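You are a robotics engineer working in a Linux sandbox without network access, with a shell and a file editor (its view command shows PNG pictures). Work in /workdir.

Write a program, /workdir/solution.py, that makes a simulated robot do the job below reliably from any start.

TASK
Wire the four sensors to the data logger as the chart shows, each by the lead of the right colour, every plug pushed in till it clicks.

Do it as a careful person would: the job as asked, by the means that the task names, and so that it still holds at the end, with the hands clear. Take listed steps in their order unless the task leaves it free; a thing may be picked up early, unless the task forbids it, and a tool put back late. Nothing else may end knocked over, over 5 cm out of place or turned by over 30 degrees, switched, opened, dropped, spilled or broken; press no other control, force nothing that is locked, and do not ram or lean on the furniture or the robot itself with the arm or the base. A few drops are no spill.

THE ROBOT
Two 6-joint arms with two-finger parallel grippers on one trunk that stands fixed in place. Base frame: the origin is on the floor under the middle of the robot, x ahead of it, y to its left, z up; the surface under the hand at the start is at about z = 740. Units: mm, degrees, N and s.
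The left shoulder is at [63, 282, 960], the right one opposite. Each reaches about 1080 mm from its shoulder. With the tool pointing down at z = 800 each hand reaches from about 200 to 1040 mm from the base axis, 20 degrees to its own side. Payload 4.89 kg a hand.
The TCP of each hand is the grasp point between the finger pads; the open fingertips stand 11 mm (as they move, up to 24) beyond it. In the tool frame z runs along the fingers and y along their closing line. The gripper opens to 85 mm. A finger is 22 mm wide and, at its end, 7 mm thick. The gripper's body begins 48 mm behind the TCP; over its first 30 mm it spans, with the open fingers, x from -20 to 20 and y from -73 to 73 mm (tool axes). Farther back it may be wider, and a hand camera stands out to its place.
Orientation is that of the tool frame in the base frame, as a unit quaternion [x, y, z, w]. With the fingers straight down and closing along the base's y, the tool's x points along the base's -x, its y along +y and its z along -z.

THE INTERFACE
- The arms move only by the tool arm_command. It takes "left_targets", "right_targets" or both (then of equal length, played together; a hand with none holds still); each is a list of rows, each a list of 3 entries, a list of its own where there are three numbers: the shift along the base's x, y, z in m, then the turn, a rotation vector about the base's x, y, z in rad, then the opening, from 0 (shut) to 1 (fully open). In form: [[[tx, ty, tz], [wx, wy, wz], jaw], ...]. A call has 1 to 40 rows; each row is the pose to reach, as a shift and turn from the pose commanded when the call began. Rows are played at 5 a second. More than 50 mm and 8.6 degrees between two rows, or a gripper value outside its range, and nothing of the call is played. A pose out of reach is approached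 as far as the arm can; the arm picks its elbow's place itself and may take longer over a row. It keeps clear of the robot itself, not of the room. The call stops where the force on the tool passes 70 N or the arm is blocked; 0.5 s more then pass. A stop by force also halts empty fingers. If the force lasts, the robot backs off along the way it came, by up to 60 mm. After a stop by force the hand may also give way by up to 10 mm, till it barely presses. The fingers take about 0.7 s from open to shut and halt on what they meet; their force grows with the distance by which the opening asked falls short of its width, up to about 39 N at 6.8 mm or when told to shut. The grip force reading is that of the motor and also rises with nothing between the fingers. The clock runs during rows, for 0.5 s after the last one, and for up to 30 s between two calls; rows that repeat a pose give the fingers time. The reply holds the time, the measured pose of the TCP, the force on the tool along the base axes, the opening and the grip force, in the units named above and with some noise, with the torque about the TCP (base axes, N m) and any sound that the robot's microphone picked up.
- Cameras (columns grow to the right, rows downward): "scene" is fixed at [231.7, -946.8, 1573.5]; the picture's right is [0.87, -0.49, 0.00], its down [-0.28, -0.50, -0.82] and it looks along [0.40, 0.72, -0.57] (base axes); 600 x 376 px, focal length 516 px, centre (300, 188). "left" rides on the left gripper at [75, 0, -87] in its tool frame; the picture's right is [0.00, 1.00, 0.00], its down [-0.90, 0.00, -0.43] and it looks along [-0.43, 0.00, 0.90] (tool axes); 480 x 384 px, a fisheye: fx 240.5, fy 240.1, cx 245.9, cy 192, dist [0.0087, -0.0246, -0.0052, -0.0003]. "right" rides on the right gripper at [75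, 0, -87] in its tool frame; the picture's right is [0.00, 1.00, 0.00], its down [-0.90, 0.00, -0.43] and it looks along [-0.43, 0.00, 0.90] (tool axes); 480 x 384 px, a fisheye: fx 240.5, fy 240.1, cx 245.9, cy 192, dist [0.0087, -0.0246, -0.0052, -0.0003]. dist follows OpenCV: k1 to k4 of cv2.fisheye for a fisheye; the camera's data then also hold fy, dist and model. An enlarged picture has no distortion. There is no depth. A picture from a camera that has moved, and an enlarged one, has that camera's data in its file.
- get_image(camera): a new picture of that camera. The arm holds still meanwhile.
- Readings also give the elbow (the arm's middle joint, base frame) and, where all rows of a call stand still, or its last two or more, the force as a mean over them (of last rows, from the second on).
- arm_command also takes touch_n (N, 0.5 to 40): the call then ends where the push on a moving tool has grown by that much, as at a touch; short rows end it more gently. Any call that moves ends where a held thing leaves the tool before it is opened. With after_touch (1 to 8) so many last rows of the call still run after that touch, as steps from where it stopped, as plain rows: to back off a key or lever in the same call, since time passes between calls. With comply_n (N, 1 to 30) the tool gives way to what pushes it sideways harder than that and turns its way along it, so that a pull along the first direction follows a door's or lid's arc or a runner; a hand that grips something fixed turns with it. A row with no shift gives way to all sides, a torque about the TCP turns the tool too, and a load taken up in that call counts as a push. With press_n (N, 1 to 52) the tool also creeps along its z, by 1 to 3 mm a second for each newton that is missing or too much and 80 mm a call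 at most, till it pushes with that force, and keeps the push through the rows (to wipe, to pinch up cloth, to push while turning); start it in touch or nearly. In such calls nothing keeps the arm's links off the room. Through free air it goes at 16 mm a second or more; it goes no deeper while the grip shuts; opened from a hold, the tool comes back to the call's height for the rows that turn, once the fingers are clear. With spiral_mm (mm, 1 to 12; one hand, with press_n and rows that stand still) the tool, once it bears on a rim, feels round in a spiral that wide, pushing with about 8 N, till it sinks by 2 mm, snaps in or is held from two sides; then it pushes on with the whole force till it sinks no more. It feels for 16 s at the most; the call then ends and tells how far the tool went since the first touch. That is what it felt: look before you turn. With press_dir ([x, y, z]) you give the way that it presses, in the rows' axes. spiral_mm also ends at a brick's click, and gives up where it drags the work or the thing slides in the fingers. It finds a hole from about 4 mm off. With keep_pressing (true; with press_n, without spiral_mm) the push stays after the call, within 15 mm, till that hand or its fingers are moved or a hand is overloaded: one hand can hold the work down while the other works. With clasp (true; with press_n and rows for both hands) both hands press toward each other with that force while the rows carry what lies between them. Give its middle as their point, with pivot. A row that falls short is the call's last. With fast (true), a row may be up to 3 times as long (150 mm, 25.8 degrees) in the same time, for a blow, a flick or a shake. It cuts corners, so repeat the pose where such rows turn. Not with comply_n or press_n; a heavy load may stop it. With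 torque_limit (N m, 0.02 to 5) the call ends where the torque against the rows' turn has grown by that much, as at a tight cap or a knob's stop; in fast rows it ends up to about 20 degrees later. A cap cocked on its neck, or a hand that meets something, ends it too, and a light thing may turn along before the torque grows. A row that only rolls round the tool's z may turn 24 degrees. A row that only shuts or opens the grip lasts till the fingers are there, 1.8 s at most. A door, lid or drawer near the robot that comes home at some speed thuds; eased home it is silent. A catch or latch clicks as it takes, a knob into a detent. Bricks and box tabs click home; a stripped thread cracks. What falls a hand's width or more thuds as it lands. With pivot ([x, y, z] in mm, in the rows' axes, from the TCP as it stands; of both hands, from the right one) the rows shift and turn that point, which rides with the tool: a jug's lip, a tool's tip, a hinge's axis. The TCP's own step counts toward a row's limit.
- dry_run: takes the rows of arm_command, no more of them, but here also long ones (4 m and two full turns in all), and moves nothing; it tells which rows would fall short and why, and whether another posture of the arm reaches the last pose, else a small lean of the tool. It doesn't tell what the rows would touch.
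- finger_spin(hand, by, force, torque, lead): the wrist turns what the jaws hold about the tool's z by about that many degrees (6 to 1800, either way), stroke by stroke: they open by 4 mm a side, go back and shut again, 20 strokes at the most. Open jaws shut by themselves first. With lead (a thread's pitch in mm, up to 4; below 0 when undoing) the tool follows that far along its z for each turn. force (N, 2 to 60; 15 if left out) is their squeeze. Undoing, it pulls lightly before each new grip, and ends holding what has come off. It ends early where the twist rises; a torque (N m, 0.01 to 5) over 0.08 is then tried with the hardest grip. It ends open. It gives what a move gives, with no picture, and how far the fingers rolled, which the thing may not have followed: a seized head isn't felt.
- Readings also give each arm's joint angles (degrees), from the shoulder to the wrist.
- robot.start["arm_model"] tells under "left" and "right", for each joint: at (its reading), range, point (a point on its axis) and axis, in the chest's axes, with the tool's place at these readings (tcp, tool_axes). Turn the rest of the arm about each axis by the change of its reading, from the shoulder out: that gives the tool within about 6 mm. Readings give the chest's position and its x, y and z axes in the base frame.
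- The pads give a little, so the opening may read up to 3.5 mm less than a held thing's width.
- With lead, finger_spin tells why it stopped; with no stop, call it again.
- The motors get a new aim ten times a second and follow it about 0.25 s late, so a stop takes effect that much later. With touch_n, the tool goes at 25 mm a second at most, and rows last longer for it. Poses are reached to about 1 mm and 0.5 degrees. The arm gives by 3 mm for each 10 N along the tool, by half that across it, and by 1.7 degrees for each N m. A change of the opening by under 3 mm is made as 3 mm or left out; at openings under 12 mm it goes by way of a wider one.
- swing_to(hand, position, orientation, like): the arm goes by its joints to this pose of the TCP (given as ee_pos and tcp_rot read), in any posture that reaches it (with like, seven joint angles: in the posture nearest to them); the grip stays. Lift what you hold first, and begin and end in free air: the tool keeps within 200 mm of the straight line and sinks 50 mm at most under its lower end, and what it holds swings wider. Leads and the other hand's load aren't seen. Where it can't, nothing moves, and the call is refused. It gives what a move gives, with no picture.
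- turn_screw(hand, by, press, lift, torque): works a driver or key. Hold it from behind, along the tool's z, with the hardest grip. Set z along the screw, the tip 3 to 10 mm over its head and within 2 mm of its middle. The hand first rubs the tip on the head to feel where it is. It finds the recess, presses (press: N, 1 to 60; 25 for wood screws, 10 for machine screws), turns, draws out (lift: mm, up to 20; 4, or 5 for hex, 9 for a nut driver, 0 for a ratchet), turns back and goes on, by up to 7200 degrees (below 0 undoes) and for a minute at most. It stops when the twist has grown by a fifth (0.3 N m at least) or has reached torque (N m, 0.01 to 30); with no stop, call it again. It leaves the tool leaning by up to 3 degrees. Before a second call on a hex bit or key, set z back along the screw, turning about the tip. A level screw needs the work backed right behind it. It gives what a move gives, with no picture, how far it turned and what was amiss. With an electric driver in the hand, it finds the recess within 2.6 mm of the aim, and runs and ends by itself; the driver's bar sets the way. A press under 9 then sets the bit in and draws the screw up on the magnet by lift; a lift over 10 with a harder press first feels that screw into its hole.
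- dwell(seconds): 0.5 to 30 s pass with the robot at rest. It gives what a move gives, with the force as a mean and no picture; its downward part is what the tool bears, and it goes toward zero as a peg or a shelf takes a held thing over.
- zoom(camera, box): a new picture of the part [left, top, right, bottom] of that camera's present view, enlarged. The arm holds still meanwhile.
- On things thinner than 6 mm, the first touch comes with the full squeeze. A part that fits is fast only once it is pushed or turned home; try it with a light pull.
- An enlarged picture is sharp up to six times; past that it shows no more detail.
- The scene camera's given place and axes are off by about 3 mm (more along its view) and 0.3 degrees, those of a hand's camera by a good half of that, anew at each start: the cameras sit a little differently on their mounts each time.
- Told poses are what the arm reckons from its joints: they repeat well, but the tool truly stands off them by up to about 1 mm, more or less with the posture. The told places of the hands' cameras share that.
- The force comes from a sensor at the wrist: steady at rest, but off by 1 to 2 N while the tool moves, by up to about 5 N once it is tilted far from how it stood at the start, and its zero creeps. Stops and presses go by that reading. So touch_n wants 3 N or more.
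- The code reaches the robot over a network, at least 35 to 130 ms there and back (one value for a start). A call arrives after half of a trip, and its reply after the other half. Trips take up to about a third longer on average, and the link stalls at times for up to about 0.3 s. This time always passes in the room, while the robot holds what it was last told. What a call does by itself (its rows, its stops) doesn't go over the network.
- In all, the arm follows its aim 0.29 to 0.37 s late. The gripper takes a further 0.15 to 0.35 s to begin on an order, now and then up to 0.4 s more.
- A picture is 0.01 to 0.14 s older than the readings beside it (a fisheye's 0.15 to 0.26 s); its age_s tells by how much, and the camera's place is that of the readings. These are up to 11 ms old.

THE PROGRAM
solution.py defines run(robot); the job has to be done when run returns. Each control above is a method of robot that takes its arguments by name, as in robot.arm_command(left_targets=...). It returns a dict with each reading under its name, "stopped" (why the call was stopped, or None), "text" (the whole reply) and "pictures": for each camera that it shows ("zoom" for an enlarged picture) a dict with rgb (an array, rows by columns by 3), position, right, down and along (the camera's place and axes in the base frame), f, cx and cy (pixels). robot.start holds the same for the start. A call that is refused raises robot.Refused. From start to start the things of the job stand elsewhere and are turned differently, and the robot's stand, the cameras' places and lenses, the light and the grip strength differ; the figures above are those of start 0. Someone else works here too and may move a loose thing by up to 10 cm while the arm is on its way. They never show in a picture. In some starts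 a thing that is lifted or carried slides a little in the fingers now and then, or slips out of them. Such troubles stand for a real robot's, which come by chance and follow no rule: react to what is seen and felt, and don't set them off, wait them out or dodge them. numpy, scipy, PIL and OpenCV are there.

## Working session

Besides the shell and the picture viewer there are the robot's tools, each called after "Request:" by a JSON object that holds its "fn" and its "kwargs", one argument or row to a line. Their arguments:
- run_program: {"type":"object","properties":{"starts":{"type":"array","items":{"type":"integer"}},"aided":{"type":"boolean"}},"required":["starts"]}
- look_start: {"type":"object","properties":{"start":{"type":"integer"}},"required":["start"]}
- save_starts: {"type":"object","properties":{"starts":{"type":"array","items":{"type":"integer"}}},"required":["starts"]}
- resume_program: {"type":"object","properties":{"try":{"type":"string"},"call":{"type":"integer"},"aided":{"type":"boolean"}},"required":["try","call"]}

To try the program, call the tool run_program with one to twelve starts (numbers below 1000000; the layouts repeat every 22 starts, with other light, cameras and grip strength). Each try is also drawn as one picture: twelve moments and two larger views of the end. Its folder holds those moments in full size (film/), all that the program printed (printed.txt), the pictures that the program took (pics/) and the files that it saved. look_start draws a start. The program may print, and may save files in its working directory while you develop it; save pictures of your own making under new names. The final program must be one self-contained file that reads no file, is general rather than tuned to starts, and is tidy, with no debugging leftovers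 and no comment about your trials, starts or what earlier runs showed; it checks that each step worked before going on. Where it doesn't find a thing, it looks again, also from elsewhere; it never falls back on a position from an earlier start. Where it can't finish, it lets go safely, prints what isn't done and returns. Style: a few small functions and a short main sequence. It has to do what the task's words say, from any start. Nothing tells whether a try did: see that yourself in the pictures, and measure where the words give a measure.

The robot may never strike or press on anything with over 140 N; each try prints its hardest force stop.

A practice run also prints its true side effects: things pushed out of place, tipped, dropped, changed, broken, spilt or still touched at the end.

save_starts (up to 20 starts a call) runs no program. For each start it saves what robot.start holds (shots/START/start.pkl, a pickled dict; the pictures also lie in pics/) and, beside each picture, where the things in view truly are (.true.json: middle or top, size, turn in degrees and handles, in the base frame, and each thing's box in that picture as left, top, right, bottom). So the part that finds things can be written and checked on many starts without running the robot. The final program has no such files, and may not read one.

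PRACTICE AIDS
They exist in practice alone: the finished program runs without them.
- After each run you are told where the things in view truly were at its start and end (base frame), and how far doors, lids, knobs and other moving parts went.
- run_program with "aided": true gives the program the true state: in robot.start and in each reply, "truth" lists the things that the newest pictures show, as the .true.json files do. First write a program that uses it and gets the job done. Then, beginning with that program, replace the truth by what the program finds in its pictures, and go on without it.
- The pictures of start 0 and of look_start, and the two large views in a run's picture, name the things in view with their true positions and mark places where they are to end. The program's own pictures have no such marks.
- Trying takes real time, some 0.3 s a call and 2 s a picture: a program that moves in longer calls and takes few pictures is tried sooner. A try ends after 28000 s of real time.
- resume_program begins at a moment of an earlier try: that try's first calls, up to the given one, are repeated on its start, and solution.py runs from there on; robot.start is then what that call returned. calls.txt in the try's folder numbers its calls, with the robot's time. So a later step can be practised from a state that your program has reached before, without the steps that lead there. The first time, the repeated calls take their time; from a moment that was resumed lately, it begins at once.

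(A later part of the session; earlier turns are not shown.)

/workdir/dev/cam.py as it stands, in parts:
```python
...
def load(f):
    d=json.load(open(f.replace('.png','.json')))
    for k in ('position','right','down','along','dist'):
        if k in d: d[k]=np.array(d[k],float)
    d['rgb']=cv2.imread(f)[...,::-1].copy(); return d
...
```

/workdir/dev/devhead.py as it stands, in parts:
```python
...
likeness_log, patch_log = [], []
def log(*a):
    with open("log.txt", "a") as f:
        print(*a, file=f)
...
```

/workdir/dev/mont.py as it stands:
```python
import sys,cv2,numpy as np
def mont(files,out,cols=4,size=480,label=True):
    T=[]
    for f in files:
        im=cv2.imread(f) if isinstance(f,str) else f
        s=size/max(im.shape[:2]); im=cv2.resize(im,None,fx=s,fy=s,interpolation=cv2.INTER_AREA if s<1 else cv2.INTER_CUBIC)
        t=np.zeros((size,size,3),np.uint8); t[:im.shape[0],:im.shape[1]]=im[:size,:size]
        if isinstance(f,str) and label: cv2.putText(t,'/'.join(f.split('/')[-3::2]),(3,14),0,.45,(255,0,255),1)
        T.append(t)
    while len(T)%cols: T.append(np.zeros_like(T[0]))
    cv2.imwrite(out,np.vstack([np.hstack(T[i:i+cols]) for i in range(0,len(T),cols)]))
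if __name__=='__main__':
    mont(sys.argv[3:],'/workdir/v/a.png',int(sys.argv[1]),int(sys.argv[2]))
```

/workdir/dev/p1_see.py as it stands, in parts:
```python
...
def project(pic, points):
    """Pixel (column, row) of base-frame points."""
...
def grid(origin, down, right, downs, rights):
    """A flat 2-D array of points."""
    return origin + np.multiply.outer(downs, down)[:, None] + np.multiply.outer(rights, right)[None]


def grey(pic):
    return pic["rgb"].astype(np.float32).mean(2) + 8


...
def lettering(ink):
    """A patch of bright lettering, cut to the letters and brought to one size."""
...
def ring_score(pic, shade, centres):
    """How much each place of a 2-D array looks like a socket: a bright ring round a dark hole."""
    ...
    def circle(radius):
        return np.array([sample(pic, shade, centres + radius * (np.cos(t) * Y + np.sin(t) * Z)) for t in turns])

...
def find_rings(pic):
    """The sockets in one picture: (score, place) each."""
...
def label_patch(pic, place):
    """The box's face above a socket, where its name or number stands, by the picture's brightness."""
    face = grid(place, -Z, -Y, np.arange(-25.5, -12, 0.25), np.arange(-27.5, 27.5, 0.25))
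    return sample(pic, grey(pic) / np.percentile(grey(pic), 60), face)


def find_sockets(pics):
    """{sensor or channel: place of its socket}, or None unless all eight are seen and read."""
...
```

View /workdir/v/a.png

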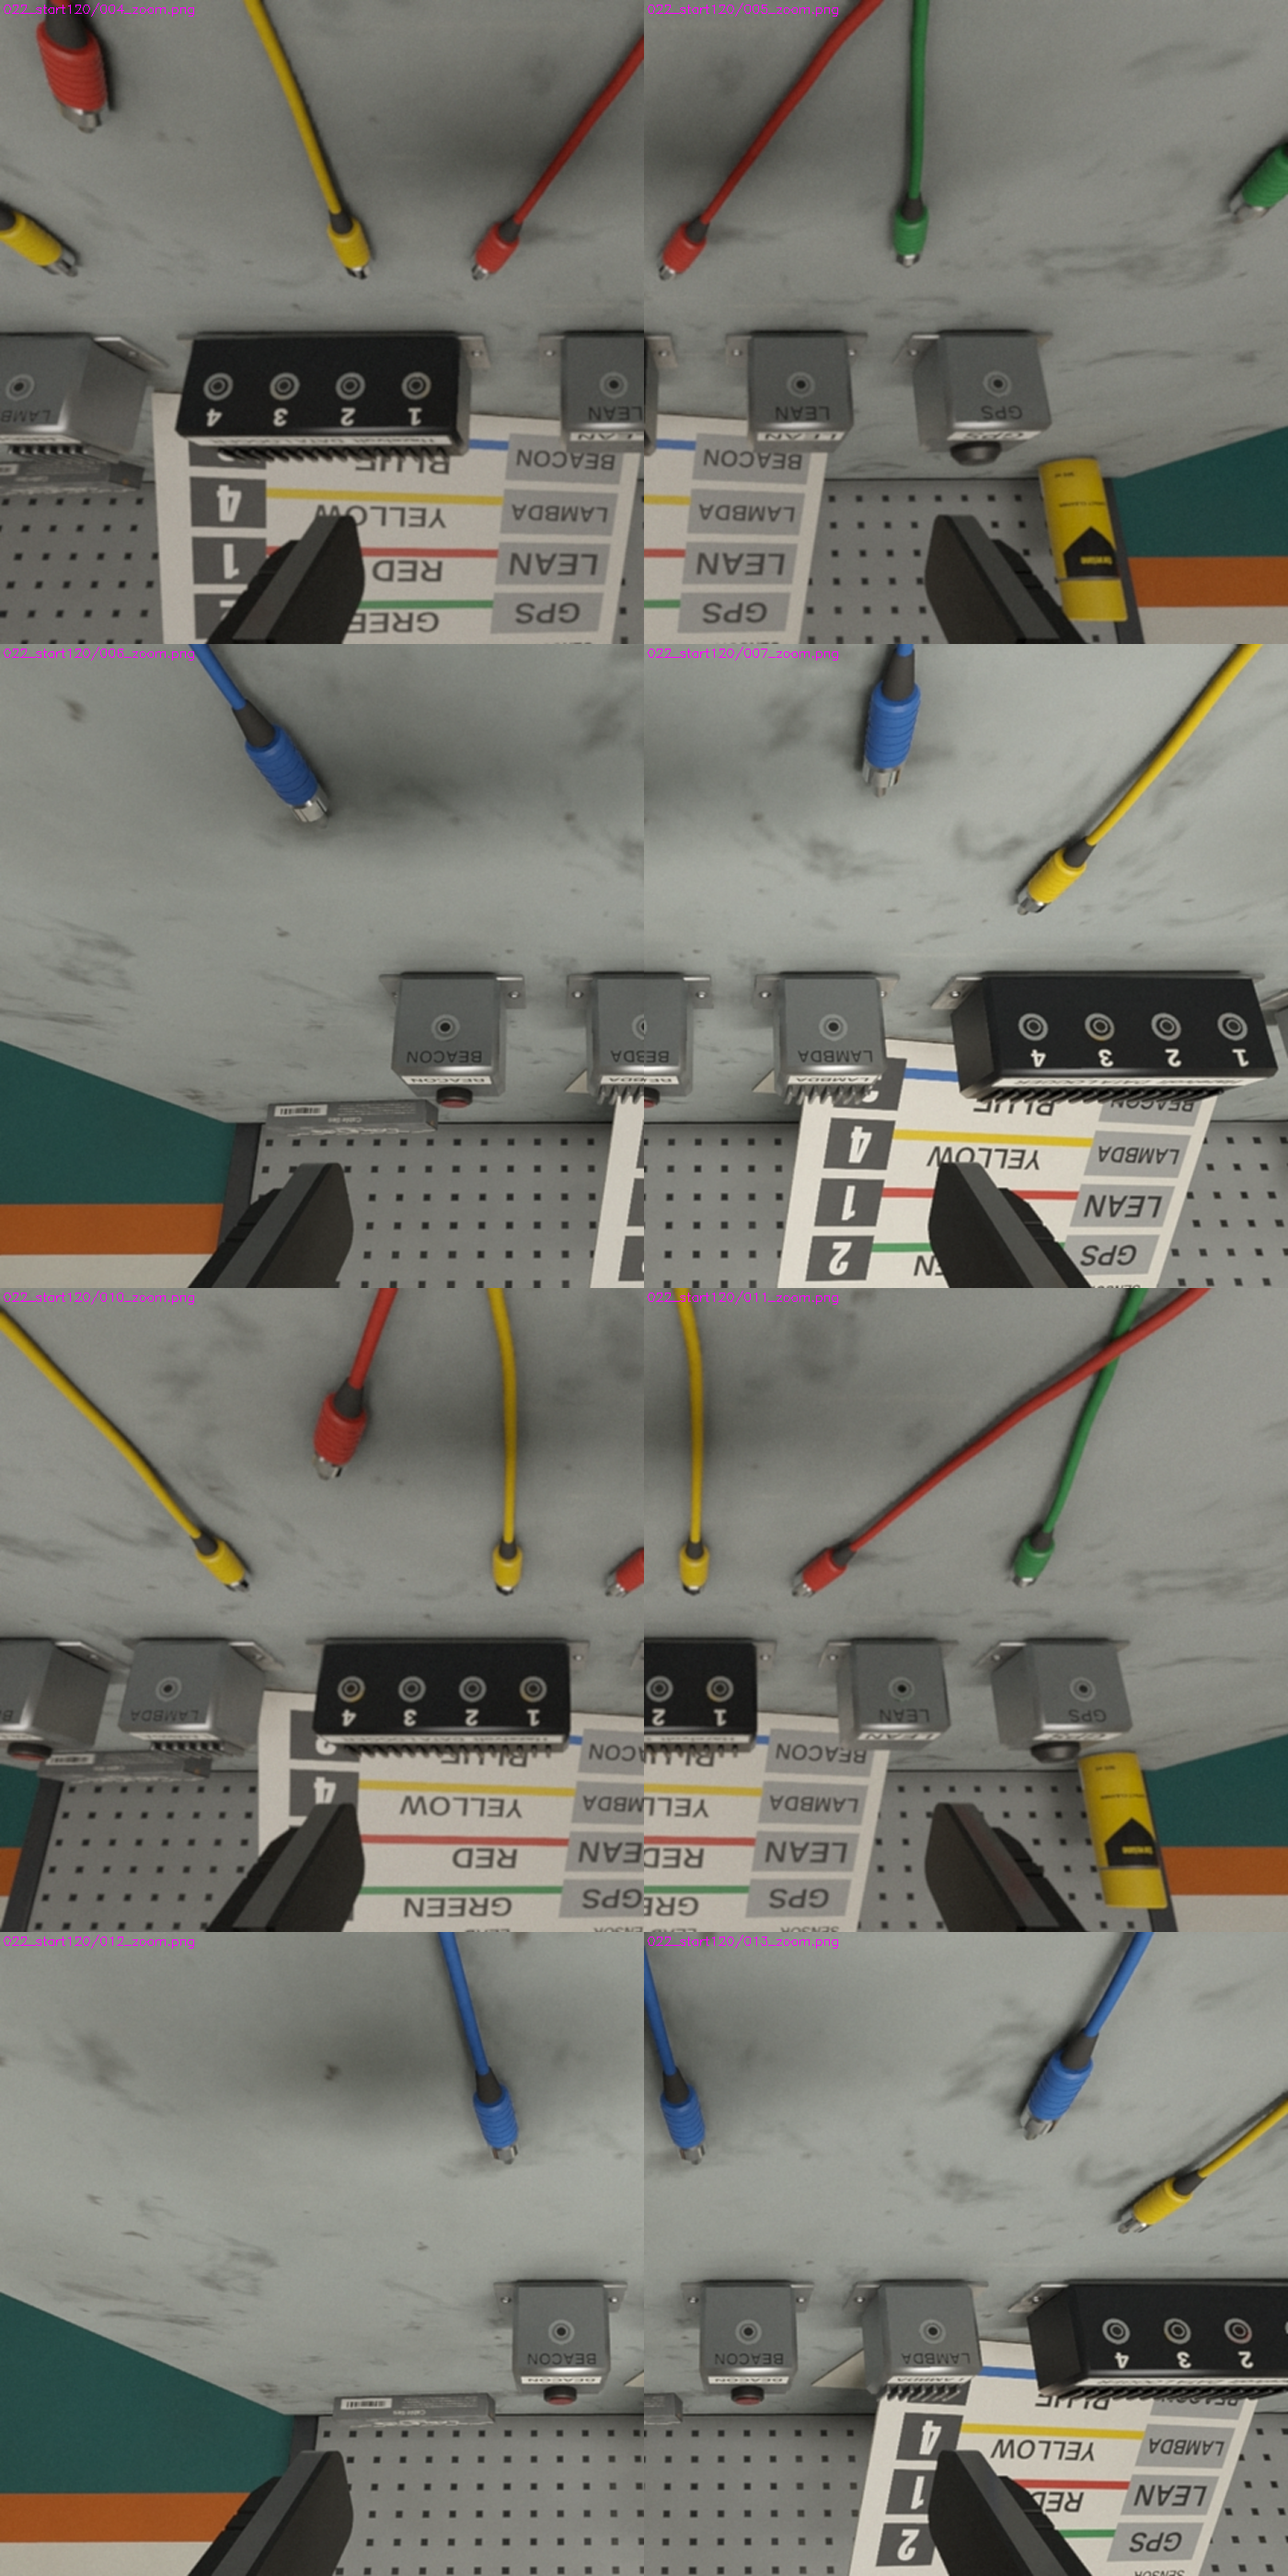

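```bash
cd /workdir && cat > dev/t20.py <<'EOF'
import sys,glob,json; sys.path[:0]=['/workdir','/workdir/dev']
import numpy as np, solution as S
from cam import load
for run in sys.argv[1:]:
    fs=sorted(glob.glob(f'runs/{run}/pics/*zoom.png'))[1:9]
    print(run)
    for f in fs:
        p=load(f)
        print(f[-12:], p['position'].round(0), round(p['f']), [(round(s,2),pl[:2].round(1).tolist()) for s,pl in S.find_rings(p) if s>0.2])
    pics=[load(f) for f in fs]
    for k in (0,4):
        S.likeness_log.clear(); r=S.find_sockets(pics[k:k+4]); print(r); 
        for l in S.likeness_log: print(l.round(2).tolist())
EOF
python3 dev/t20.py 022_start120 022_start110; cat runs/022_start110/pics/004_zoom.json; cat runs/022_start110/pics/000_left.json;  cat runs/022_start120/pics/000_left.json; cat runs/022_start120/pics/000_right.json
```

```text
022_start120
004_zoom.png [576. 190. 902.] 410 [(np.float32(0.23), [763.4, 116.3]), (np.float32(0.84), [878.2, -123.7]), (np.float32(0.98), [878.2, -6.2]), (np.float32(1.01), [878.7, 32.6]), (np.float32(1.03), [879.2, 71.1]), (np.float32(1.02), [879.2, 110.0]), (np.float32(0.85), [879.2, 227.0])]
005_zoom.png [576. 190. 902.] 410 [(np.float32(0.8), [879.2, 227.0]), (np.float32(0.82), [879.7, 344.0])]
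006_zoom.png [ 575. -190.  902.] 410 [(np.float32(0.2), [773.8, -299.2]), (np.float32(0.83), [875.4, -251.0])]
007_zoom.png [ 575. -190.  902.] 410 [(np.float32(0.88), [876.0, -133.0]), (np.float32(0.97), [875.5, -15.7]), (np.float32(0.98), [876.0, 24.3]), (np.float32(0.88), [876.0, 63.1]), (np.float32(0.77), [876.0, 101.8])]
010_zoom.png [546. 120. 902.] 410 [(np.float32(0.28), [662.9, -1.5]), (np.float32(0.42), [757.2, 99.4]), (np.float32(0.82), [879.4, -126.8]), (np.float32(1.05), [878.6, 30.4]), (np.float32(1.06), [878.9, 69.4]), (np.float32(1.06), [878.6, 108.4]), (np.float32(1.06), [878.9, -8.8])]
011_zoom.png [546. 120. 902.] 410 [(np.float32(0.38), [757.6, 100.0]), (np.float32(1.05), [878.9, 108.2]), (np.float32(0.78), [878.2, 225.0]), (np.float32(0.82), [877.9, 341.0]), (np.float32(0.25), [878.6, 70.2])]
012_zoom.png [ 545. -260.  902.] 410 [(np.float32(0.9), [874.4, -252.4])]
013_zoom.png [ 545. -260.  902.] 410 [(np.float32(0.91), [875.1, -252.3]), (np.float32(0.85), [874.8, -134.6]), (np.float32(0.94), [874.6, -17.6]), (np.float32(0.96), [874.4, 21.2]), (np.float32(0.97), [874.4, 59.9])]
None
[[0.8700000047683716, 0.3700000047683716, 0.3499999940395355, 0.4399999976158142], [0.5400000214576721, 0.6399999856948853, 0.3499999940395355, 0.23999999463558197], [0.6100000143051147, 0.44999998807907104, 0.6200000047683716, 0.33000001311302185], [0.5, 0.019999999552965164, 0.10999999940395355, 0.7699999809265137]]
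[[0.17000000178813934, 0.7799999713897705, 0.17000000178813934, 0.09000000357627869], [0.05999999865889549, 0.1899999976158142, 0.23000000417232513, 0.4000000059604645], [0.18000000715255737, 0.25999999046325684, 0.8100000023841858, 0.30000001192092896], [0.09000000357627869, 0.18000000715255737, 0.17000000178813934, 0.11999999731779099]]
None
[[0.85, 0.35, 0.32, 0.46], [0.52, 0.65, 0.35, 0.26], [0.64, 0.43, 0.62, 0.33], [0.52, 0.0, 0.1, 0.72]]
[[0.15000000596046448, 0.1899999976158142, 0.2800000011920929, 0.7300000190734863], [0.11999999731779099, 0.15000000596046448, 0.20999999344348907, 0.09000000357627869], [0.17000000178813934, 0.07999999821186066, 0.33000001311302185, 0.10999999940395355], [0.699999988079071, 0.1899999976158142, 0.17000000178813934, 0.09000000357627869]]
022_start110
004_zoom.png [575. 192. 902.] 410 [(np.float32(0.87), [877.4, -47.2]), (np.float32(0.84), [877.4, -8.9]), (np.float32(0.98), [877.4, 29.3]), (np.float32(0.96), [878.9, 66.8]), (np.float32(0.83), [878.2, 182.6])]
005_zoom.png [575. 192. 902.] 410 [(np.float32(0.21), [752.2, 217.7]), (np.float32(0.83), [878.2, 182.7]), (np.float32(0.94), [878.6, 298.2])]
006_zoom.png [ 574. -189.  901.] 410 [(np.float32(0.9), [883.0, -300.6]), (np.float32(0.82), [882.5, -180.0])]
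007_zoom.png [ 574. -189.  901.] 410 [(np.float32(1.0), [881.5, -60.3]), (np.float32(0.91), [881.0, 19.2]), (np.float32(0.88), [881.5, 59.7]), (np.float32(0.83), [882.2, -180.0]), (np.float32(0.98), [881.5, -20.8])]
010_zoom.png [545. 121. 902.] 410 [(np.float32(0.35), [775.2, 6.5]), (np.float32(0.87), [875.9, -165.4]), (np.float32(1.0), [876.2, -50.4]), (np.float32(1.02), [877.6, 64.0]), (np.float32(0.99), [877.2, -12.7]), (np.float32(1.03), [876.4, 26.6])]
011_zoom.png [545. 121. 902.] 410 [(np.float32(0.92), [877.2, 179.4]), (np.float32(0.85), [877.2, 295.2])]
012_zoom.png [ 544. -259.  901.] 410 [(np.float32(0.89), [882.4, -300.1])]
013_zoom.png [ 544. -259.  901.] 410 [(np.float32(0.86), [879.6, 57.2]), (np.float32(0.81), [880.8, -180.8]), (np.float32(0.98), [880.3, -61.6]), (np.float32(0.93), [878.8, -23.3]), (np.float32(0.93), [879.0, 16.7]), (np.float32(0.95), [882.0, -300.6])]
None
[[0.6000000238418579, 0.550000011920929, 0.699999988079071, 0.2800000011920929], [0.4699999988079071, 0.03999999910593033, 0.11999999731779099, 0.8199999928474426], [0.9100000262260437, 0.38999998569488525, 0.3400000035762787, 0.46000000834465027], [0.5099999904632568, 0.75, 0.4399999976158142, 0.2199999988079071]]
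[[0.20000000298023224, 0.27000001072883606, 0.800000011920929, 0.28999999165534973], [0.1599999964237213, 0.7900000214576721, 0.17000000178813934, 0.12999999523162842], [0.14000000059604645, 0.18000000715255737, 0.2800000011920929, 0.7400000095367432], [0.10000000149011612, 0.1599999964237213, 0.17000000178813934, 0.12999999523162842]]
{'1': array([877.6,  64. , 780. ]), '2': array([876.4,  26.5, 780. ]), '3': array([877.1, -12.7, 780. ]), '4': array([876.1, -50.5, 780. ]), 'LEAN': array([877.1, 179.4, 780. ]), 'BEACON': array([ 882.4, -300.1,  780. ]), 'LAMBDA': array([ 875.9, -165.4,  780. ]), 'GPS': array([877.1, 295.2, 780. ])}
[[0.8999999761581421, 0.4099999964237213, 0.36000001430511475, 0.4399999976158142], [0.5, 0.75, 0.41999998688697815, 0.1899999976158142], [0.5600000023841858, 0.550000011920929, 0.7300000190734863, 0.28999999165534973], [0.4699999988079071, 0.009999999776482582, 0.10000000149011612, 0.8199999928474426]]
[[0.15000000596046448, 0.7900000214576721, 0.18000000715255737, 0.11999999731779099], [0.09000000357627869, 0.18000000715255737, 0.25, 0.38999998569488525], [0.20999999344348907, 0.25999999046325684, 0.7400000095367432, 0.27000001072883606], [0.7799999713897705, 0.20999999344348907, 0.17000000178813934, 0.07999999821186066]]
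{"position": [574.9, 191.6, 902.1], "right": [0.0003, 1.0, -0.002], "down": [0.2841, 0.0019, 0.9587], "along": [0.9588, -0.0008, -0.2841], "f": 409.9, "cx": 409.8, "cy": 324.4, "age_s": 0.194}{"position": [519.9, 276.2, 1145.4], "right": [-0.0006, 1.0, 0.0013], "down": [0.9026, -0.0, 0.4304], "along": [0.4304, 0.0015, -0.9026], "f": 240.5, "cx": 245.9, "cy": 192.0, "fy": 240.1, "dist": [0.0087, -0.0246, -0.0052, -0.0003], "model": "fisheye", "age_s": 0.194}{"position": [493.1, 309.2, 1154.9], "right": [0.001, 1.0, -0.0012], "down": [0.9039, -0.0005, 0.4277], "along": [0.4277, -0.0016, -0.9039], "f": 240.5, "cx": 245.9, "cy": 192.0, "fy": 240.1, "dist": [0.0087, -0.0246, -0.0052, -0.0003], "model": "fisheye", "age_s": 0.173}{"position": [442.7, -213.8, 1137.7], "right": [0.003, 1.0, -0.0007], "down": [0.9036, -0.0024, 0.4283], "along": [0.4283, -0.0019, -0.9036], "f": 240.5, "cx": 245.9, "cy": 192.0, "fy": 240.1, "dist": [0.0087, -0.0246, -0.0052, -0.0003], "model": "fisheye", "age_s": 0.2}
```

```bash
cd /workdir && cat > dev/t21.py <<'EOF'
import sys,glob,json; sys.path[:0]=['/workdir','/workdir/dev']
import numpy as np, solution as S, cv2
from cam import load
rows=[]
for run in sys.argv[1:]:
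    fs=sorted(glob.glob(f'runs/{run}/pics/*zoom.png'))[1:9]
    for f in fs:
        p=load(f)
        for s,pl in S.find_rings(p):
            if s>0.5:
                pt=S.label_patch(p,pl)
                if np.isfinite(pt).all() and np.median(pt)>0.5:
                    th=S.ndimage.black_tophat(pt,(1,40))
                    rows.append(np.hstack([np.clip(pt*200,0,255),np.clip(th*600,0,255),cv2.resize(S.lettering(th)*600,(162,54)).clip(0,255)]))
n=(len(rows)+1)//2
while len(rows)<2*n: rows.append(rows[0]*0)
cv2.imwrite('v/a.png',np.hstack([np.vstack(rows[:n]),np.vstack(rows[n:])]).astype(np.uint8))
EOF
python3 dev/t21.py 022_start120 022_start110; ls runs | wc -l
```

```text
77
```

View /workdir/v/a.png

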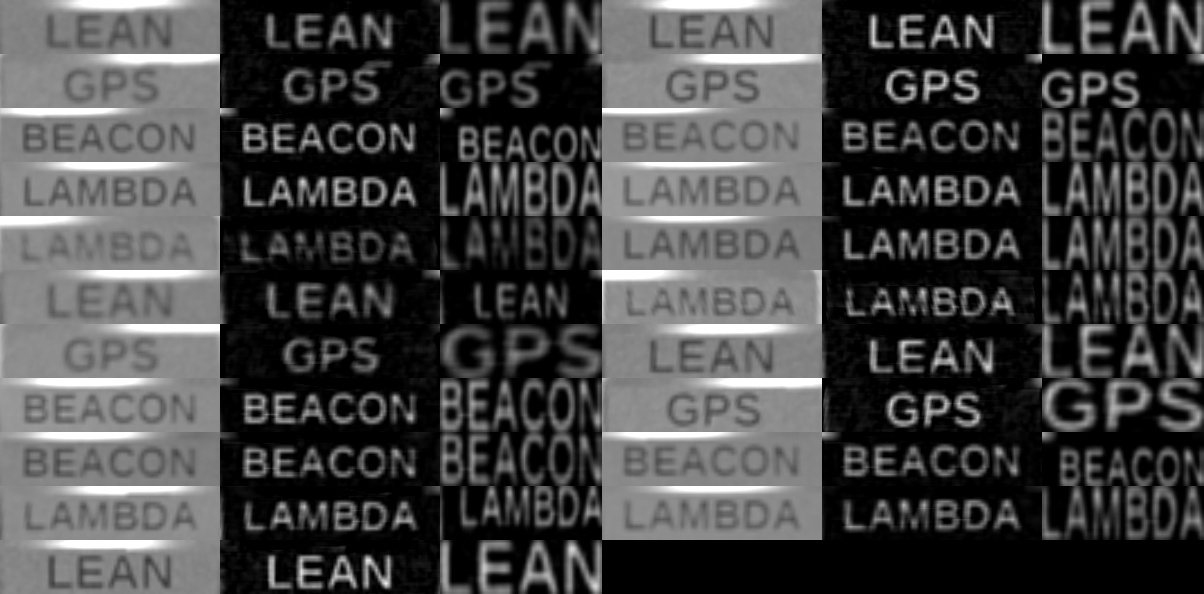

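```bash
cd /workdir && cat > dev/t22.py <<'EOF'
import sys,glob,json,re,pickle; sys.path[:0]=['/workdir','/workdir/dev']
import numpy as np, solution as S, cv2
from cam import load
from multiprocessing import Pool
runs={}
for d in sorted(glob.glob('runs/*_start*')):
    n=int(d.split('start')[1])
    fs=[f for f in sorted(glob.glob(d+'/pics/*zoom.png'))[:20] if abs(json.load(open(f[:-3]+'json'))['position'][2]-902)<15 and json.load(open(f[:-3]+'json'))['along'][0]>0.9]
    if len(fs)>=4: runs[n]=fs
def go(n):
    out=[]
    for f in runs[n]:
        p=load(f); out.append((f,p['position'],[(s,pl) for s,pl in S.find_rings(p) if s>0.55]))
    return n,out
with Pool(4) as P: R=dict(P.map(go,sorted(runs)))
pickle.dump(R,open('dev/rings.pkl','wb'))
for n,out in R.items():
    txt=[]
    for a in (0,2):
        cam=out[a][1]; pts=np.array([pl for o in out[a:a+2] for s,pl in o[2]])
        face=min((782,832,882),key=lambda v:abs(v-np.median(pts[:,0])))
        best=None
        for yc in range(-60,61,10):
          for sc in np.arange(.94,1.061,.002):
            T=yc+np.array([300,180,60,20,-20,-60,-180,-300.]); P=cam[1]+(T-cam[1])*sc
            e=np.array([(y-P)[np.abs(y-P).argmin()] for y in pts[:,1]]); c=e.std()+abs(e.mean())*.2
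            if best is None or c<best[0]: best=(c,yc,sc,e.mean())
        dx=np.median(pts[:,0])-face
        txt.append(f'face {face} yc {best[1]:3d} scale {best[2]:.3f} f {best[2]/(1+dx/(face-cam[0])):.3f} dy {best[3]:5.1f} dx {dx:5.1f}')
    print(f'{n:4d}',' | '.join(txt))
EOF
nproc; python3 dev/t22.py
```

```text
2
   0 face 882 yc   0 scale 0.982 f 0.995 dy   0.5 dx  -3.9 | face 882 yc   0 scale 0.988 f 0.995 dy  -1.1 dx  -2.3
   1 face 832 yc  20 scale 1.052 f 1.053 dy  -0.0 dx  -0.4 | face 832 yc -60 scale 1.014 f 1.008 dy -25.9 dx   1.5
   2 face 782 yc   0 scale 0.988 f 0.988 dy  -0.9 dx   0.0 | face 782 yc   0 scale 0.992 f 0.983 dy  -0.4 dx   1.9
   3 face 832 yc  50 scale 0.972 f 0.975 dy  -1.8 dx  -0.9 | face 832 yc  50 scale 0.980 f 0.987 dy   1.3 dx  -1.7
   4 face 882 yc  50 scale 0.980 f 0.979 dy   3.0 dx   0.2 | face 882 yc  50 scale 0.982 f 0.991 dy  -1.4 dx  -2.7
   5 face 882 yc -50 scale 1.004 f 0.982 dy   0.1 dx   6.9 | face 882 yc -50 scale 1.004 f 0.988 dy  -0.2 dx   5.0
   6 face 782 yc   0 scale 0.988 f 0.978 dy  -0.3 dx   2.1 | face 782 yc   0 scale 0.992 f 0.973 dy  -0.3 dx   4.0
   7 face 832 yc   0 scale 0.986 f 0.990 dy  -0.6 dx  -1.1 | face 832 yc   0 scale 0.984 f 0.981 dy  -1.3 dx   0.9
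   8 face 882 yc   0 scale 0.992 f 0.992 dy  -1.7 dx   0.1 | face 882 yc   0 scale 0.996 f 0.997 dy   0.2 dx  -0.4
   9 face 832 yc  50 scale 1.008 f 0.989 dy   0.0 dx   5.0 | face 832 yc  50 scale 0.990 f 0.993 dy  -0.1 dx  -0.6
  10 face 882 yc  50 scale 1.010 f 0.996 dy  -0.7 dx   4.5 | face 882 yc  50 scale 0.990 f 0.989 dy   1.2 dx   0.3
  11 face 832 yc   0 scale 0.988 f 0.992 dy  -1.6 dx  -1.1 | face 832 yc   0 scale 1.008 f 0.995 dy   0.1 dx   3.4
  12 face 882 yc -10 scale 0.976 f 0.984 dy   4.4 dx  -2.6 | face 882 yc   0 scale 0.996 f 0.990 dy   0.3 dx   1.9
  13 face 832 yc  50 scale 1.000 f 0.995 dy  -0.2 dx   1.2 | face 832 yc  50 scale 0.984 f 0.990 dy  -1.7 dx  -1.5
  14 face 832 yc  50 scale 0.984 f 0.991 dy  -1.8 dx  -1.9 | face 832 yc  50 scale 0.986 f 0.986 dy  -1.9 dx   0.1
  15 face 782 yc   0 scale 0.988 f 0.986 dy  -0.5 dx   0.5 | face 782 yc   0 scale 0.992 f 0.981 dy   0.2 dx   2.3
  16 face 882 yc  50 scale 0.982 f 0.995 dy  -0.2 dx  -4.0 | face 882 yc  50 scale 0.988 f 0.998 dy  -0.0 dx  -2.9
  17 face 882 yc -50 scale 0.992 f 0.992 dy   0.4 dx   0.2 | face 882 yc -50 scale 0.988 f 0.996 dy  -0.1 dx  -2.4
  18 face 832 yc   0 scale 0.994 f 0.969 dy  -0.3 dx   6.5 | face 832 yc   0 scale 0.976 f 0.973 dy  -1.2 dx   0.7
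  19 face 832 yc  20 scale 1.034 f 1.047 dy   0.0 dx  -3.1 | face 832 yc -60 scale 1.006 f 1.007 dy -24.9 dx  -0.2
  20 face 882 yc -50 scale 1.012 f 0.986 dy   3.0 dx   8.0 | face 882 yc -50 scale 0.988 f 0.987 dy  -0.1 dx   0.5
  21 face 832 yc  50 scale 0.984 f 0.998 dy   2.5 dx  -3.5 | face 832 yc  50 scale 0.974 f 0.982 dy   0.4 dx  -2.1
  22 face 882 yc   0 scale 0.986 f 0.993 dy  -3.5 dx  -2.2 | face 882 yc   0 scale 1.000 f 1.001 dy  -1.7 dx  -0.2
  23 face 832 yc  20 scale 1.056 f 1.044 dy   0.3 dx   2.9 | face 832 yc -60 scale 1.022 f 1.009 dy -24.5 dx   3.4
  24 face 782 yc   0 scale 0.976 f 0.980 dy  -0.6 dx  -0.8 | face 782 yc   0 scale 0.996 f 0.980 dy  -0.6 dx   3.5
  25 face 832 yc  50 scale 1.008 f 0.991 dy   1.6 dx   4.5 | face 832 yc  50 scale 0.992 f 0.976 dy  -0.7 dx   4.3
  26 face 882 yc  50 scale 0.980 f 0.989 dy   0.8 dx  -2.7 | face 882 yc  50 scale 0.996 f 0.988 dy   1.9 dx   2.6
  27 face 882 yc -50 scale 0.978 f 0.987 dy   0.3 dx  -2.9 | face 882 yc -50 scale 1.008 f 0.998 dy   1.3 dx   3.0
  28 face 782 yc   0 scale 1.002 f 1.011 dy   1.7 dx  -1.8 | face 782 yc   0 scale 0.988 f 0.973 dy   1.1 dx   3.1
  29 face 832 yc   0 scale 1.002 f 0.995 dy  -1.9 dx   1.9 | face 832 yc   0 scale 0.976 f 0.980 dy  -0.1 dx  -1.0
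  30 face 882 yc   0 scale 0.984 f 0.986 dy   2.5 dx  -0.6 | face 882 yc   0 scale 0.986 f 0.996 dy   0.7 dx  -3.0
  31 face 832 yc  50 scale 0.996 f 1.003 dy   1.0 dx  -1.8 | face 832 yc  50 scale 0.994 f 0.992 dy   0.5 dx   0.5
  32 face 882 yc  50 scale 1.002 f 0.986 dy  -0.1 dx   5.1 | face 882 yc  50 scale 0.990 f 1.000 dy   1.2 dx  -3.0
  36 face 832 yc  50 scale 0.990 f 0.998 dy  -1.3 dx  -2.0 | face 832 yc  50 scale 0.984 f 0.989 dy  -0.6 dx  -1.3
 110 face 882 yc   0 scale 0.958 f 0.970 dy   2.1 dx  -3.9 | face 882 yc   0 scale 0.998 f 1.000 dy  -0.2 dx  -0.5
 111 face 832 yc  20 scale 1.044 f 1.038 dy   0.1 dx   1.5 | face 832 yc -60 scale 0.996 f 0.998 dy -25.7 dx  -0.6
 112 face 782 yc   0 scale 0.996 f 0.988 dy  -1.1 dx   1.7 | face 782 yc   0 scale 1.004 f 0.986 dy  -1.5 dx   3.8
 114 face 882 yc  50 scale 0.984 f 0.987 dy  -1.1 dx  -1.0 | face 882 yc  50 scale 0.974 f 0.988 dy  -1.2 dx  -4.2
 119 face 832 yc  50 scale 1.000 f 0.987 dy   1.2 dx   3.3 | face 832 yc  50 scale 0.968 f 0.980 dy   1.3 dx  -3.2
 120 face 882 yc  50 scale 0.974 f 0.983 dy  -1.8 dx  -2.8 | face 882 yc  50 scale 0.980 f 1.000 dy  -1.9 dx  -6.0
 121 face 832 yc   0 scale 0.982 f 0.997 dy  -1.3 dx  -4.0 | face 832 yc   0 scale 0.980 f 0.986 dy  -0.7 dx  -1.5
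 123 face 832 yc  50 scale 0.990 f 1.001 dy   1.8 dx  -3.0 | face 832 yc  50 scale 0.996 f 0.989 dy  -1.2 dx   2.0
 124 face 832 yc  50 scale 0.986 f 0.996 dy  -0.2 dx  -2.6 | face 832 yc  50 scale 0.976 f 0.982 dy  -1.1 dx  -1.5
 126 face 882 yc  50 scale 1.008 f 0.982 dy  -1.6 dx   8.1 | face 882 yc  50 scale 0.976 f 0.987 dy   0.1 dx  -3.5
 130 face 882 yc -50 scale 1.006 f 0.988 dy   0.3 dx   5.7 | face 882 yc -50 scale 0.994 f 0.987 dy  -1.0 dx   2.2
 131 face 832 yc  50 scale 0.988 f 0.990 dy  -1.6 dx  -0.5 | face 832 yc  50 scale 0.986 f 0.988 dy  -0.9 dx  -0.5
```

```bash
cd /workdir && for d in runs/0{13,17,21,22}_*; do echo -n "$(basename $d) "; grep -h '^   ring' $d/log.txt | awk '{print $NF}' | sort -n | head -4 | tr '\n' ' '; echo -n ' | '; grep -h '^   ring' $d/log.txt | tr -d '[]' | awk '{printf "%s,%s ", $2,$3}' | cut -c1-120; echo; done | grep -v '^$'
```

```text
013_start10 -0.14 0.05 0.28 0.32  | 1.2,1. 2.,-0.8 2.5,-1.2 3.,-0.2 4.,1.2 -3.8,4.2 0.2,0.4 4.2,1.2 -3.,2.6 0.2,0.8 
013_start11 0.31 0.34 0.41 0.72  | 3.5,-0.2 4.8,-0.2 4.5,1.2 2.8,1. 1.,0.4 2.5,-2. 4.8,-1.8 
013_start12 0.14 0.43 0.47 0.48  | 2.,1. 6.2,2. 2.,-1.4 2.5,4.2 0.2,-0.2 6.,-0. 6.5,2.6 -0.2,-0.2 2.2,-0.2 0.2,-1.4 
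013_start13 0.02 0.27 0.28 0.38  | 4.,1.6 2.8,-0.4 3.5,-0. 5.5,3.6 -1.,0.2 2.,0.6 3.2,0.2 2.5,-0.2 2.8,0.2 
013_start14 0.51 0.72 0.82 0.82  | 2.2,1.2 1.2,0.2 1.,0.8 3.,0.4 2.,-1.2 
013_start15 0.08 0.4 0.41 0.42  | 1.8,0.2 1.8,-1.6 2.,-2.8 0.2,-0.4 1.,1.2 0.5,-0.4 -1.,-0. 0.5,-1.4 -0.2,1.4 
017_start11 0.3 0.4 0.42 0.48  | 1.8,0.8 4.5,-1. 4.5,0.6 4.8,0.4 4.8,-1.8 2.2,-1.2 3.,0.2 2.8,-2. 
017_start14 0.38 0.4 0.44 0.45  | 1.5,0.8 1.2,1. 1.5,0.4 3.2,0.4 1.8,2.2 -0.5,0.4 0.,-0.2 -0.2,0.2 0.8,0.2 2.8,-1.6 1.5,-1.8 
017_start16 0.21 0.37 0.42 0.49  | 6.5,-0.8 3.8,0.4 5.2,-0.2 6.2,0.6 6.8,-3.8 0.5,-0. 4.8,-2. 5.,-2.4 6.8,-2.4 
017_start17 0.27 0.38 0.39 0.45  | 5.8,-2.4 1.8,0.2 1.8,-0.6 1.8,1.4 5.5,-0.6 3.2,2.4 4.2,1.6 4.5,1.8 0.8,0.4 
017_start18 -0.03 0.01 0.24 0.24  | -3.5,1.2 -3.5,-0.6 -3.2,0.8 -3.,-0. 0.2,4.2 0.5,-0.2 -2.8,-1.8 -3.5,0.2 -2.8,3. -0.2,0.4 
017_start19 0.35 0.46 0.48 0.55  | 1.5,-1. 1.2,-1.8 1.,-2.4 1.8,-0.2 1.,-3. 0.2,-0. 0.2,1.4 0.8,-0. 0.5,0.8 
017_start20 0.32 0.35 0.41 0.46  | 0.,-1.2 1.,-0.6 0.8,0.8 -1.,2. 0.2,0.6 9.,5. 0.2,0.2 0.5,0.8 -1.5,-1.2 
017_start21 0.04 0.12 0.34 0.43  | -0.5,-1.6 3.5,2.6 0.2,0.6 3.,-1.6 -0.2,-4.6 0.5,0.4 3.2,0.6 2.2,-2.2 -0.5,1.2 1.,-4.8 -0.5,-0. 
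021_start14 0.02 0.46 0.5 0.51  | 3.,0.2 2.,1. 3.2,-2. 2.,1.2 2.,0.2 1.8,2.8 0.,0.6 4.,-2.2 3.,-3. 0.8,-0.2 
021_start17 0.28 0.3 0.4 0.46  | 6.,-2. 1.8,0.4 5.5,-0.2 1.5,-0.8 2.5,1.4 4.,1.4 4.5,1.8 3.8,2.6 0.2,-0.4 
021_start19 0.21 0.37 0.38 0.5  | 1.5,-1. 3.,-1.8 0.,-2.2 3.5,-0.8 3.5,-5.8 0.5,-0.2 0.5,1.4 1.2,0.2 0.8,0.8 
021_start36 0.23 0.36 0.5 0.52  | 2.,2.6 0.2,-0.8 2.8,1. 2.8,-0.2 3.2,3.4 -0.5,0.2 3.5,-0.4 4.5,2.2 4.,0.8 3.5,-1. 
022_start110 -0.6 -0.5 -0.48 -0.47  | 4.5,0.2 0.2,6. 0.8,0.8 5.5,4.4 5.8,7.6 5.,2. 5.5,-0. -3.,2.2 0.8,1.8 3.5,0.8 1.5,-0.6 4.2,-0.2 4.2,-0. 0.,-0. 0.8,-0.6 -
022_start111 -0.7 0.02 0.23 0.41  | -2.5,-0. -2.5,-1.8 -2.2,-1.6 -2.,-4.8 -0.2,0.6 -3.2,1.2 -2.5,2.4 -2.2,-1.8 -0.2,3.6 -0.2,-0.2 
022_start112 0.31 0.41 0.48 0.57  | 0.5,-0. 1.,0.6 0.2,0.4 1.2,0.2 1.2,0.2 1.,-0. 0.8,-0.4 1.2,-1.8 
022_start114 0.35 0.41 0.43 0.44  | 4.5,-0.6 0.2,2. 2.,-1.2 1.8,-2.4 3.8,1.4 1.2,-1.4 1.2,0.6 2.5,-1.8 
022_start119 0.32 0.36 0.42 0.43  | 0.2,-0.2 0.5,-0.2 -5.8,0.4 0.2,2.2 -6.2,1.4 0.5,0.4 1.2,0.2 1.,-0. 
022_start120  | 
022_start121 0.07 0.36 0.39 0.4  | 2.,-1.6 5.,0.8 5.8,-0.4 2.,-0. 2.8,2.6 -0.5,0.8 2.5,3.2 -0.5,0.2 5.5,-2.6 0.5,0.2 3.2,3.4 0.,-0. 
022_start123 0.36 0.38 0.51 0.55  | 3.8,0.2 1.2,-0.2 3.,0.4 5.,-1. 5.8,-2. 1.2,0.4 -0.2,1.2 -1.2,1.2 
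022_start124 0.05 0.46 0.5 0.54  | 1.8,3.4 0.,-0.2 2.2,1.8 2.2,-1.4 3.,5.2 0.,0.6 2.,0.4 2.,1.4 2.,0.2 2.8,-1.4 
022_start126 0.06 0.15 0.3 0.38  | 3.2,-0. -1.8,-0.8 -1.2,-0. 4.5,4.6 0.,0.2 -1.8,1. 9.8,4.2 1.,-0.2 3.2,1.8 5.5,7. 0.2,0.2 
022_start130 0.35 0.39 0.41 0.41  | -0.5,-0.4 -0.2,0.2 0.5,0.2 2.5,2.2 2.2,2.8 1.2,-0.4 0.,0.8 -0.2,1. -0.2,-0.6 
022_start131 0.34 0.43 0.45 0.48  | 2.2,-0.4 3.2,2.4 2.5,1. 2.5,-0.6 2.,-0.8 0.5,-1. 1.2,1. 1.5,-0.8 
```

```bash
cd /workdir && cat > dev/t23.py <<'EOF'
# collect the close ring pictures: (file, guess) pairs
import sys,glob,json,re,pickle; sys.path[:0]=['/workdir','/workdir/dev']
import numpy as np, solution as S, cv2
from cam import load
YC={0:0,1:-100,2:0,3:50,4:50,5:-50,6:0,7:0,8:0,9:50,10:50,11:0,12:0,13:50,14:50,15:0,16:50,17:-50,18:0,19:-100,20:-50,21:50}
FACE={0:882,1:832,2:782,3:832,4:882,5:882,6:782,7:832,8:882,9:832,10:882,11:832,12:882,13:832,14:832,15:782,16:882,17:882,18:832,19:832,20:882,21:832}
out=[]
for d in sorted(glob.glob('runs/0*_start*')):
    if int(d[5:8])<9: continue
    n=int(d.split('start')[1])%22
    T=YC[n]+np.array([300,180,60,20,-20,-60,-180,-300.])
    for f in sorted(glob.glob(d+'/pics/*zoom.json')):
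        j=json.load(open(f)); p=np.array(j['position'])
        if 855<p[2]<880 and abs(p[0]-(FACE[n]-144))<16 and abs(j['right'][1])>.99 and j['f']>1000:
            y=T[np.abs(T-p[1]).argmin()]
            if abs(y-p[1])<16: out.append((f[:-4]+'png',np.array([FACE[n],y,780.])))
print(len(out)); pickle.dump(out,open('dev/close.pkl','wb'))
EOF
python3 dev/t23.py; python3 - <<'EOF'
import json,glob
for f in sorted(glob.glob('/workdir/runs/022_start111/pics/*zoom.json'))[4:14]:
    j=json.load(open(f)); print(f[-13:],j['position'],j['along'],j['f'])
EOF
```

```text
0
008_zoom.json [573.9, -189.8, 901.6] [0.9591, 0.0, -0.2828] 409.7
023_zoom.json [667.3, 274.7, 838.7] [0.5785, 0.0496, -0.8142] 805.6
029_zoom.json [691.5, 200.1, 871.7] [0.5833, 0.005, -0.8122] 805.6
038_zoom.json [720.1, 200.6, 914.0] [0.5888, 0.0007, -0.8083] 1009.9
053_zoom.json [622.6, -12.6, 837.8] [0.5907, -0.0287, -0.8064] 805.6
059_zoom.json [692.2, 82.0, 871.4] [0.5832, 0.0019, -0.8123] 805.6
068_zoom.json [719.8, 80.7, 913.2] [0.5858, -0.001, -0.8104] 1009.9
082_zoom.json [642.8, -245.5, 837.3] [0.5784, -0.0424, -0.8146] 805.6
087_zoom.json [688.9, -278.6, 869.6] [0.585, 0.0012, -0.811] 805.6
095_zoom.json [716.8, -280.3, 913.3] [0.5877, 0.0004, -0.8091] 1009.9
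```

```bash
cd /workdir && sed -i "s/and j\['f'\]>1000/and 790<j['f']<820/" dev/t23.py && python3 dev/t23.py && cat > dev/t24.py <<'EOF'
import sys,glob,json,re,pickle; sys.path[:0]=['/workdir','/workdir/dev']
import numpy as np, solution as S, cv2
from cam import load
from mont import mont
D=pickle.load(open('dev/close.pkl','rb'))
R=[]
for f,T in D:
    p=load(f)
    near=S.grid(T,S.X,S.Y,np.arange(-8,8,0.5),np.arange(-5,5,0.4))
    sc=S.ndimage.gaussian_filter(S.ring_score(p,np.log(cv2.GaussianBlur(S.grey(p),(0,0),1.5)),near),.7)
    R.append((sc.max(),f,near.reshape(-1,3)[sc.argmax()],T))
R.sort(key=lambda r:r[0])
print(np.percentile([r[0] for r in R],[0,1,5,10,25,50,75]))
ims=[]
for s,f,pl,T in R[:28]+R[200:204]+R[-4:]:
    p=load(f); im=p['rgb'][...,::-1].copy()
    u,v=S.project(p,pl).astype(int); cv2.circle(im,(u,v),2,(0,0,255),-1)
    im=im[max(v-90,0):v+90,u-90:u+90].copy(); cv2.putText(im,f'{s:.2f} {f[5:17]}',(2,12),0,.4,(255,0,255),1); ims.append(im)
mont(ims,'v/a.png',6,220)
EOF
python3 dev/t24.py
```

```text
458
[-0.9 -0.5 -0.3  0.1  0.4  0.5  0.8]
```

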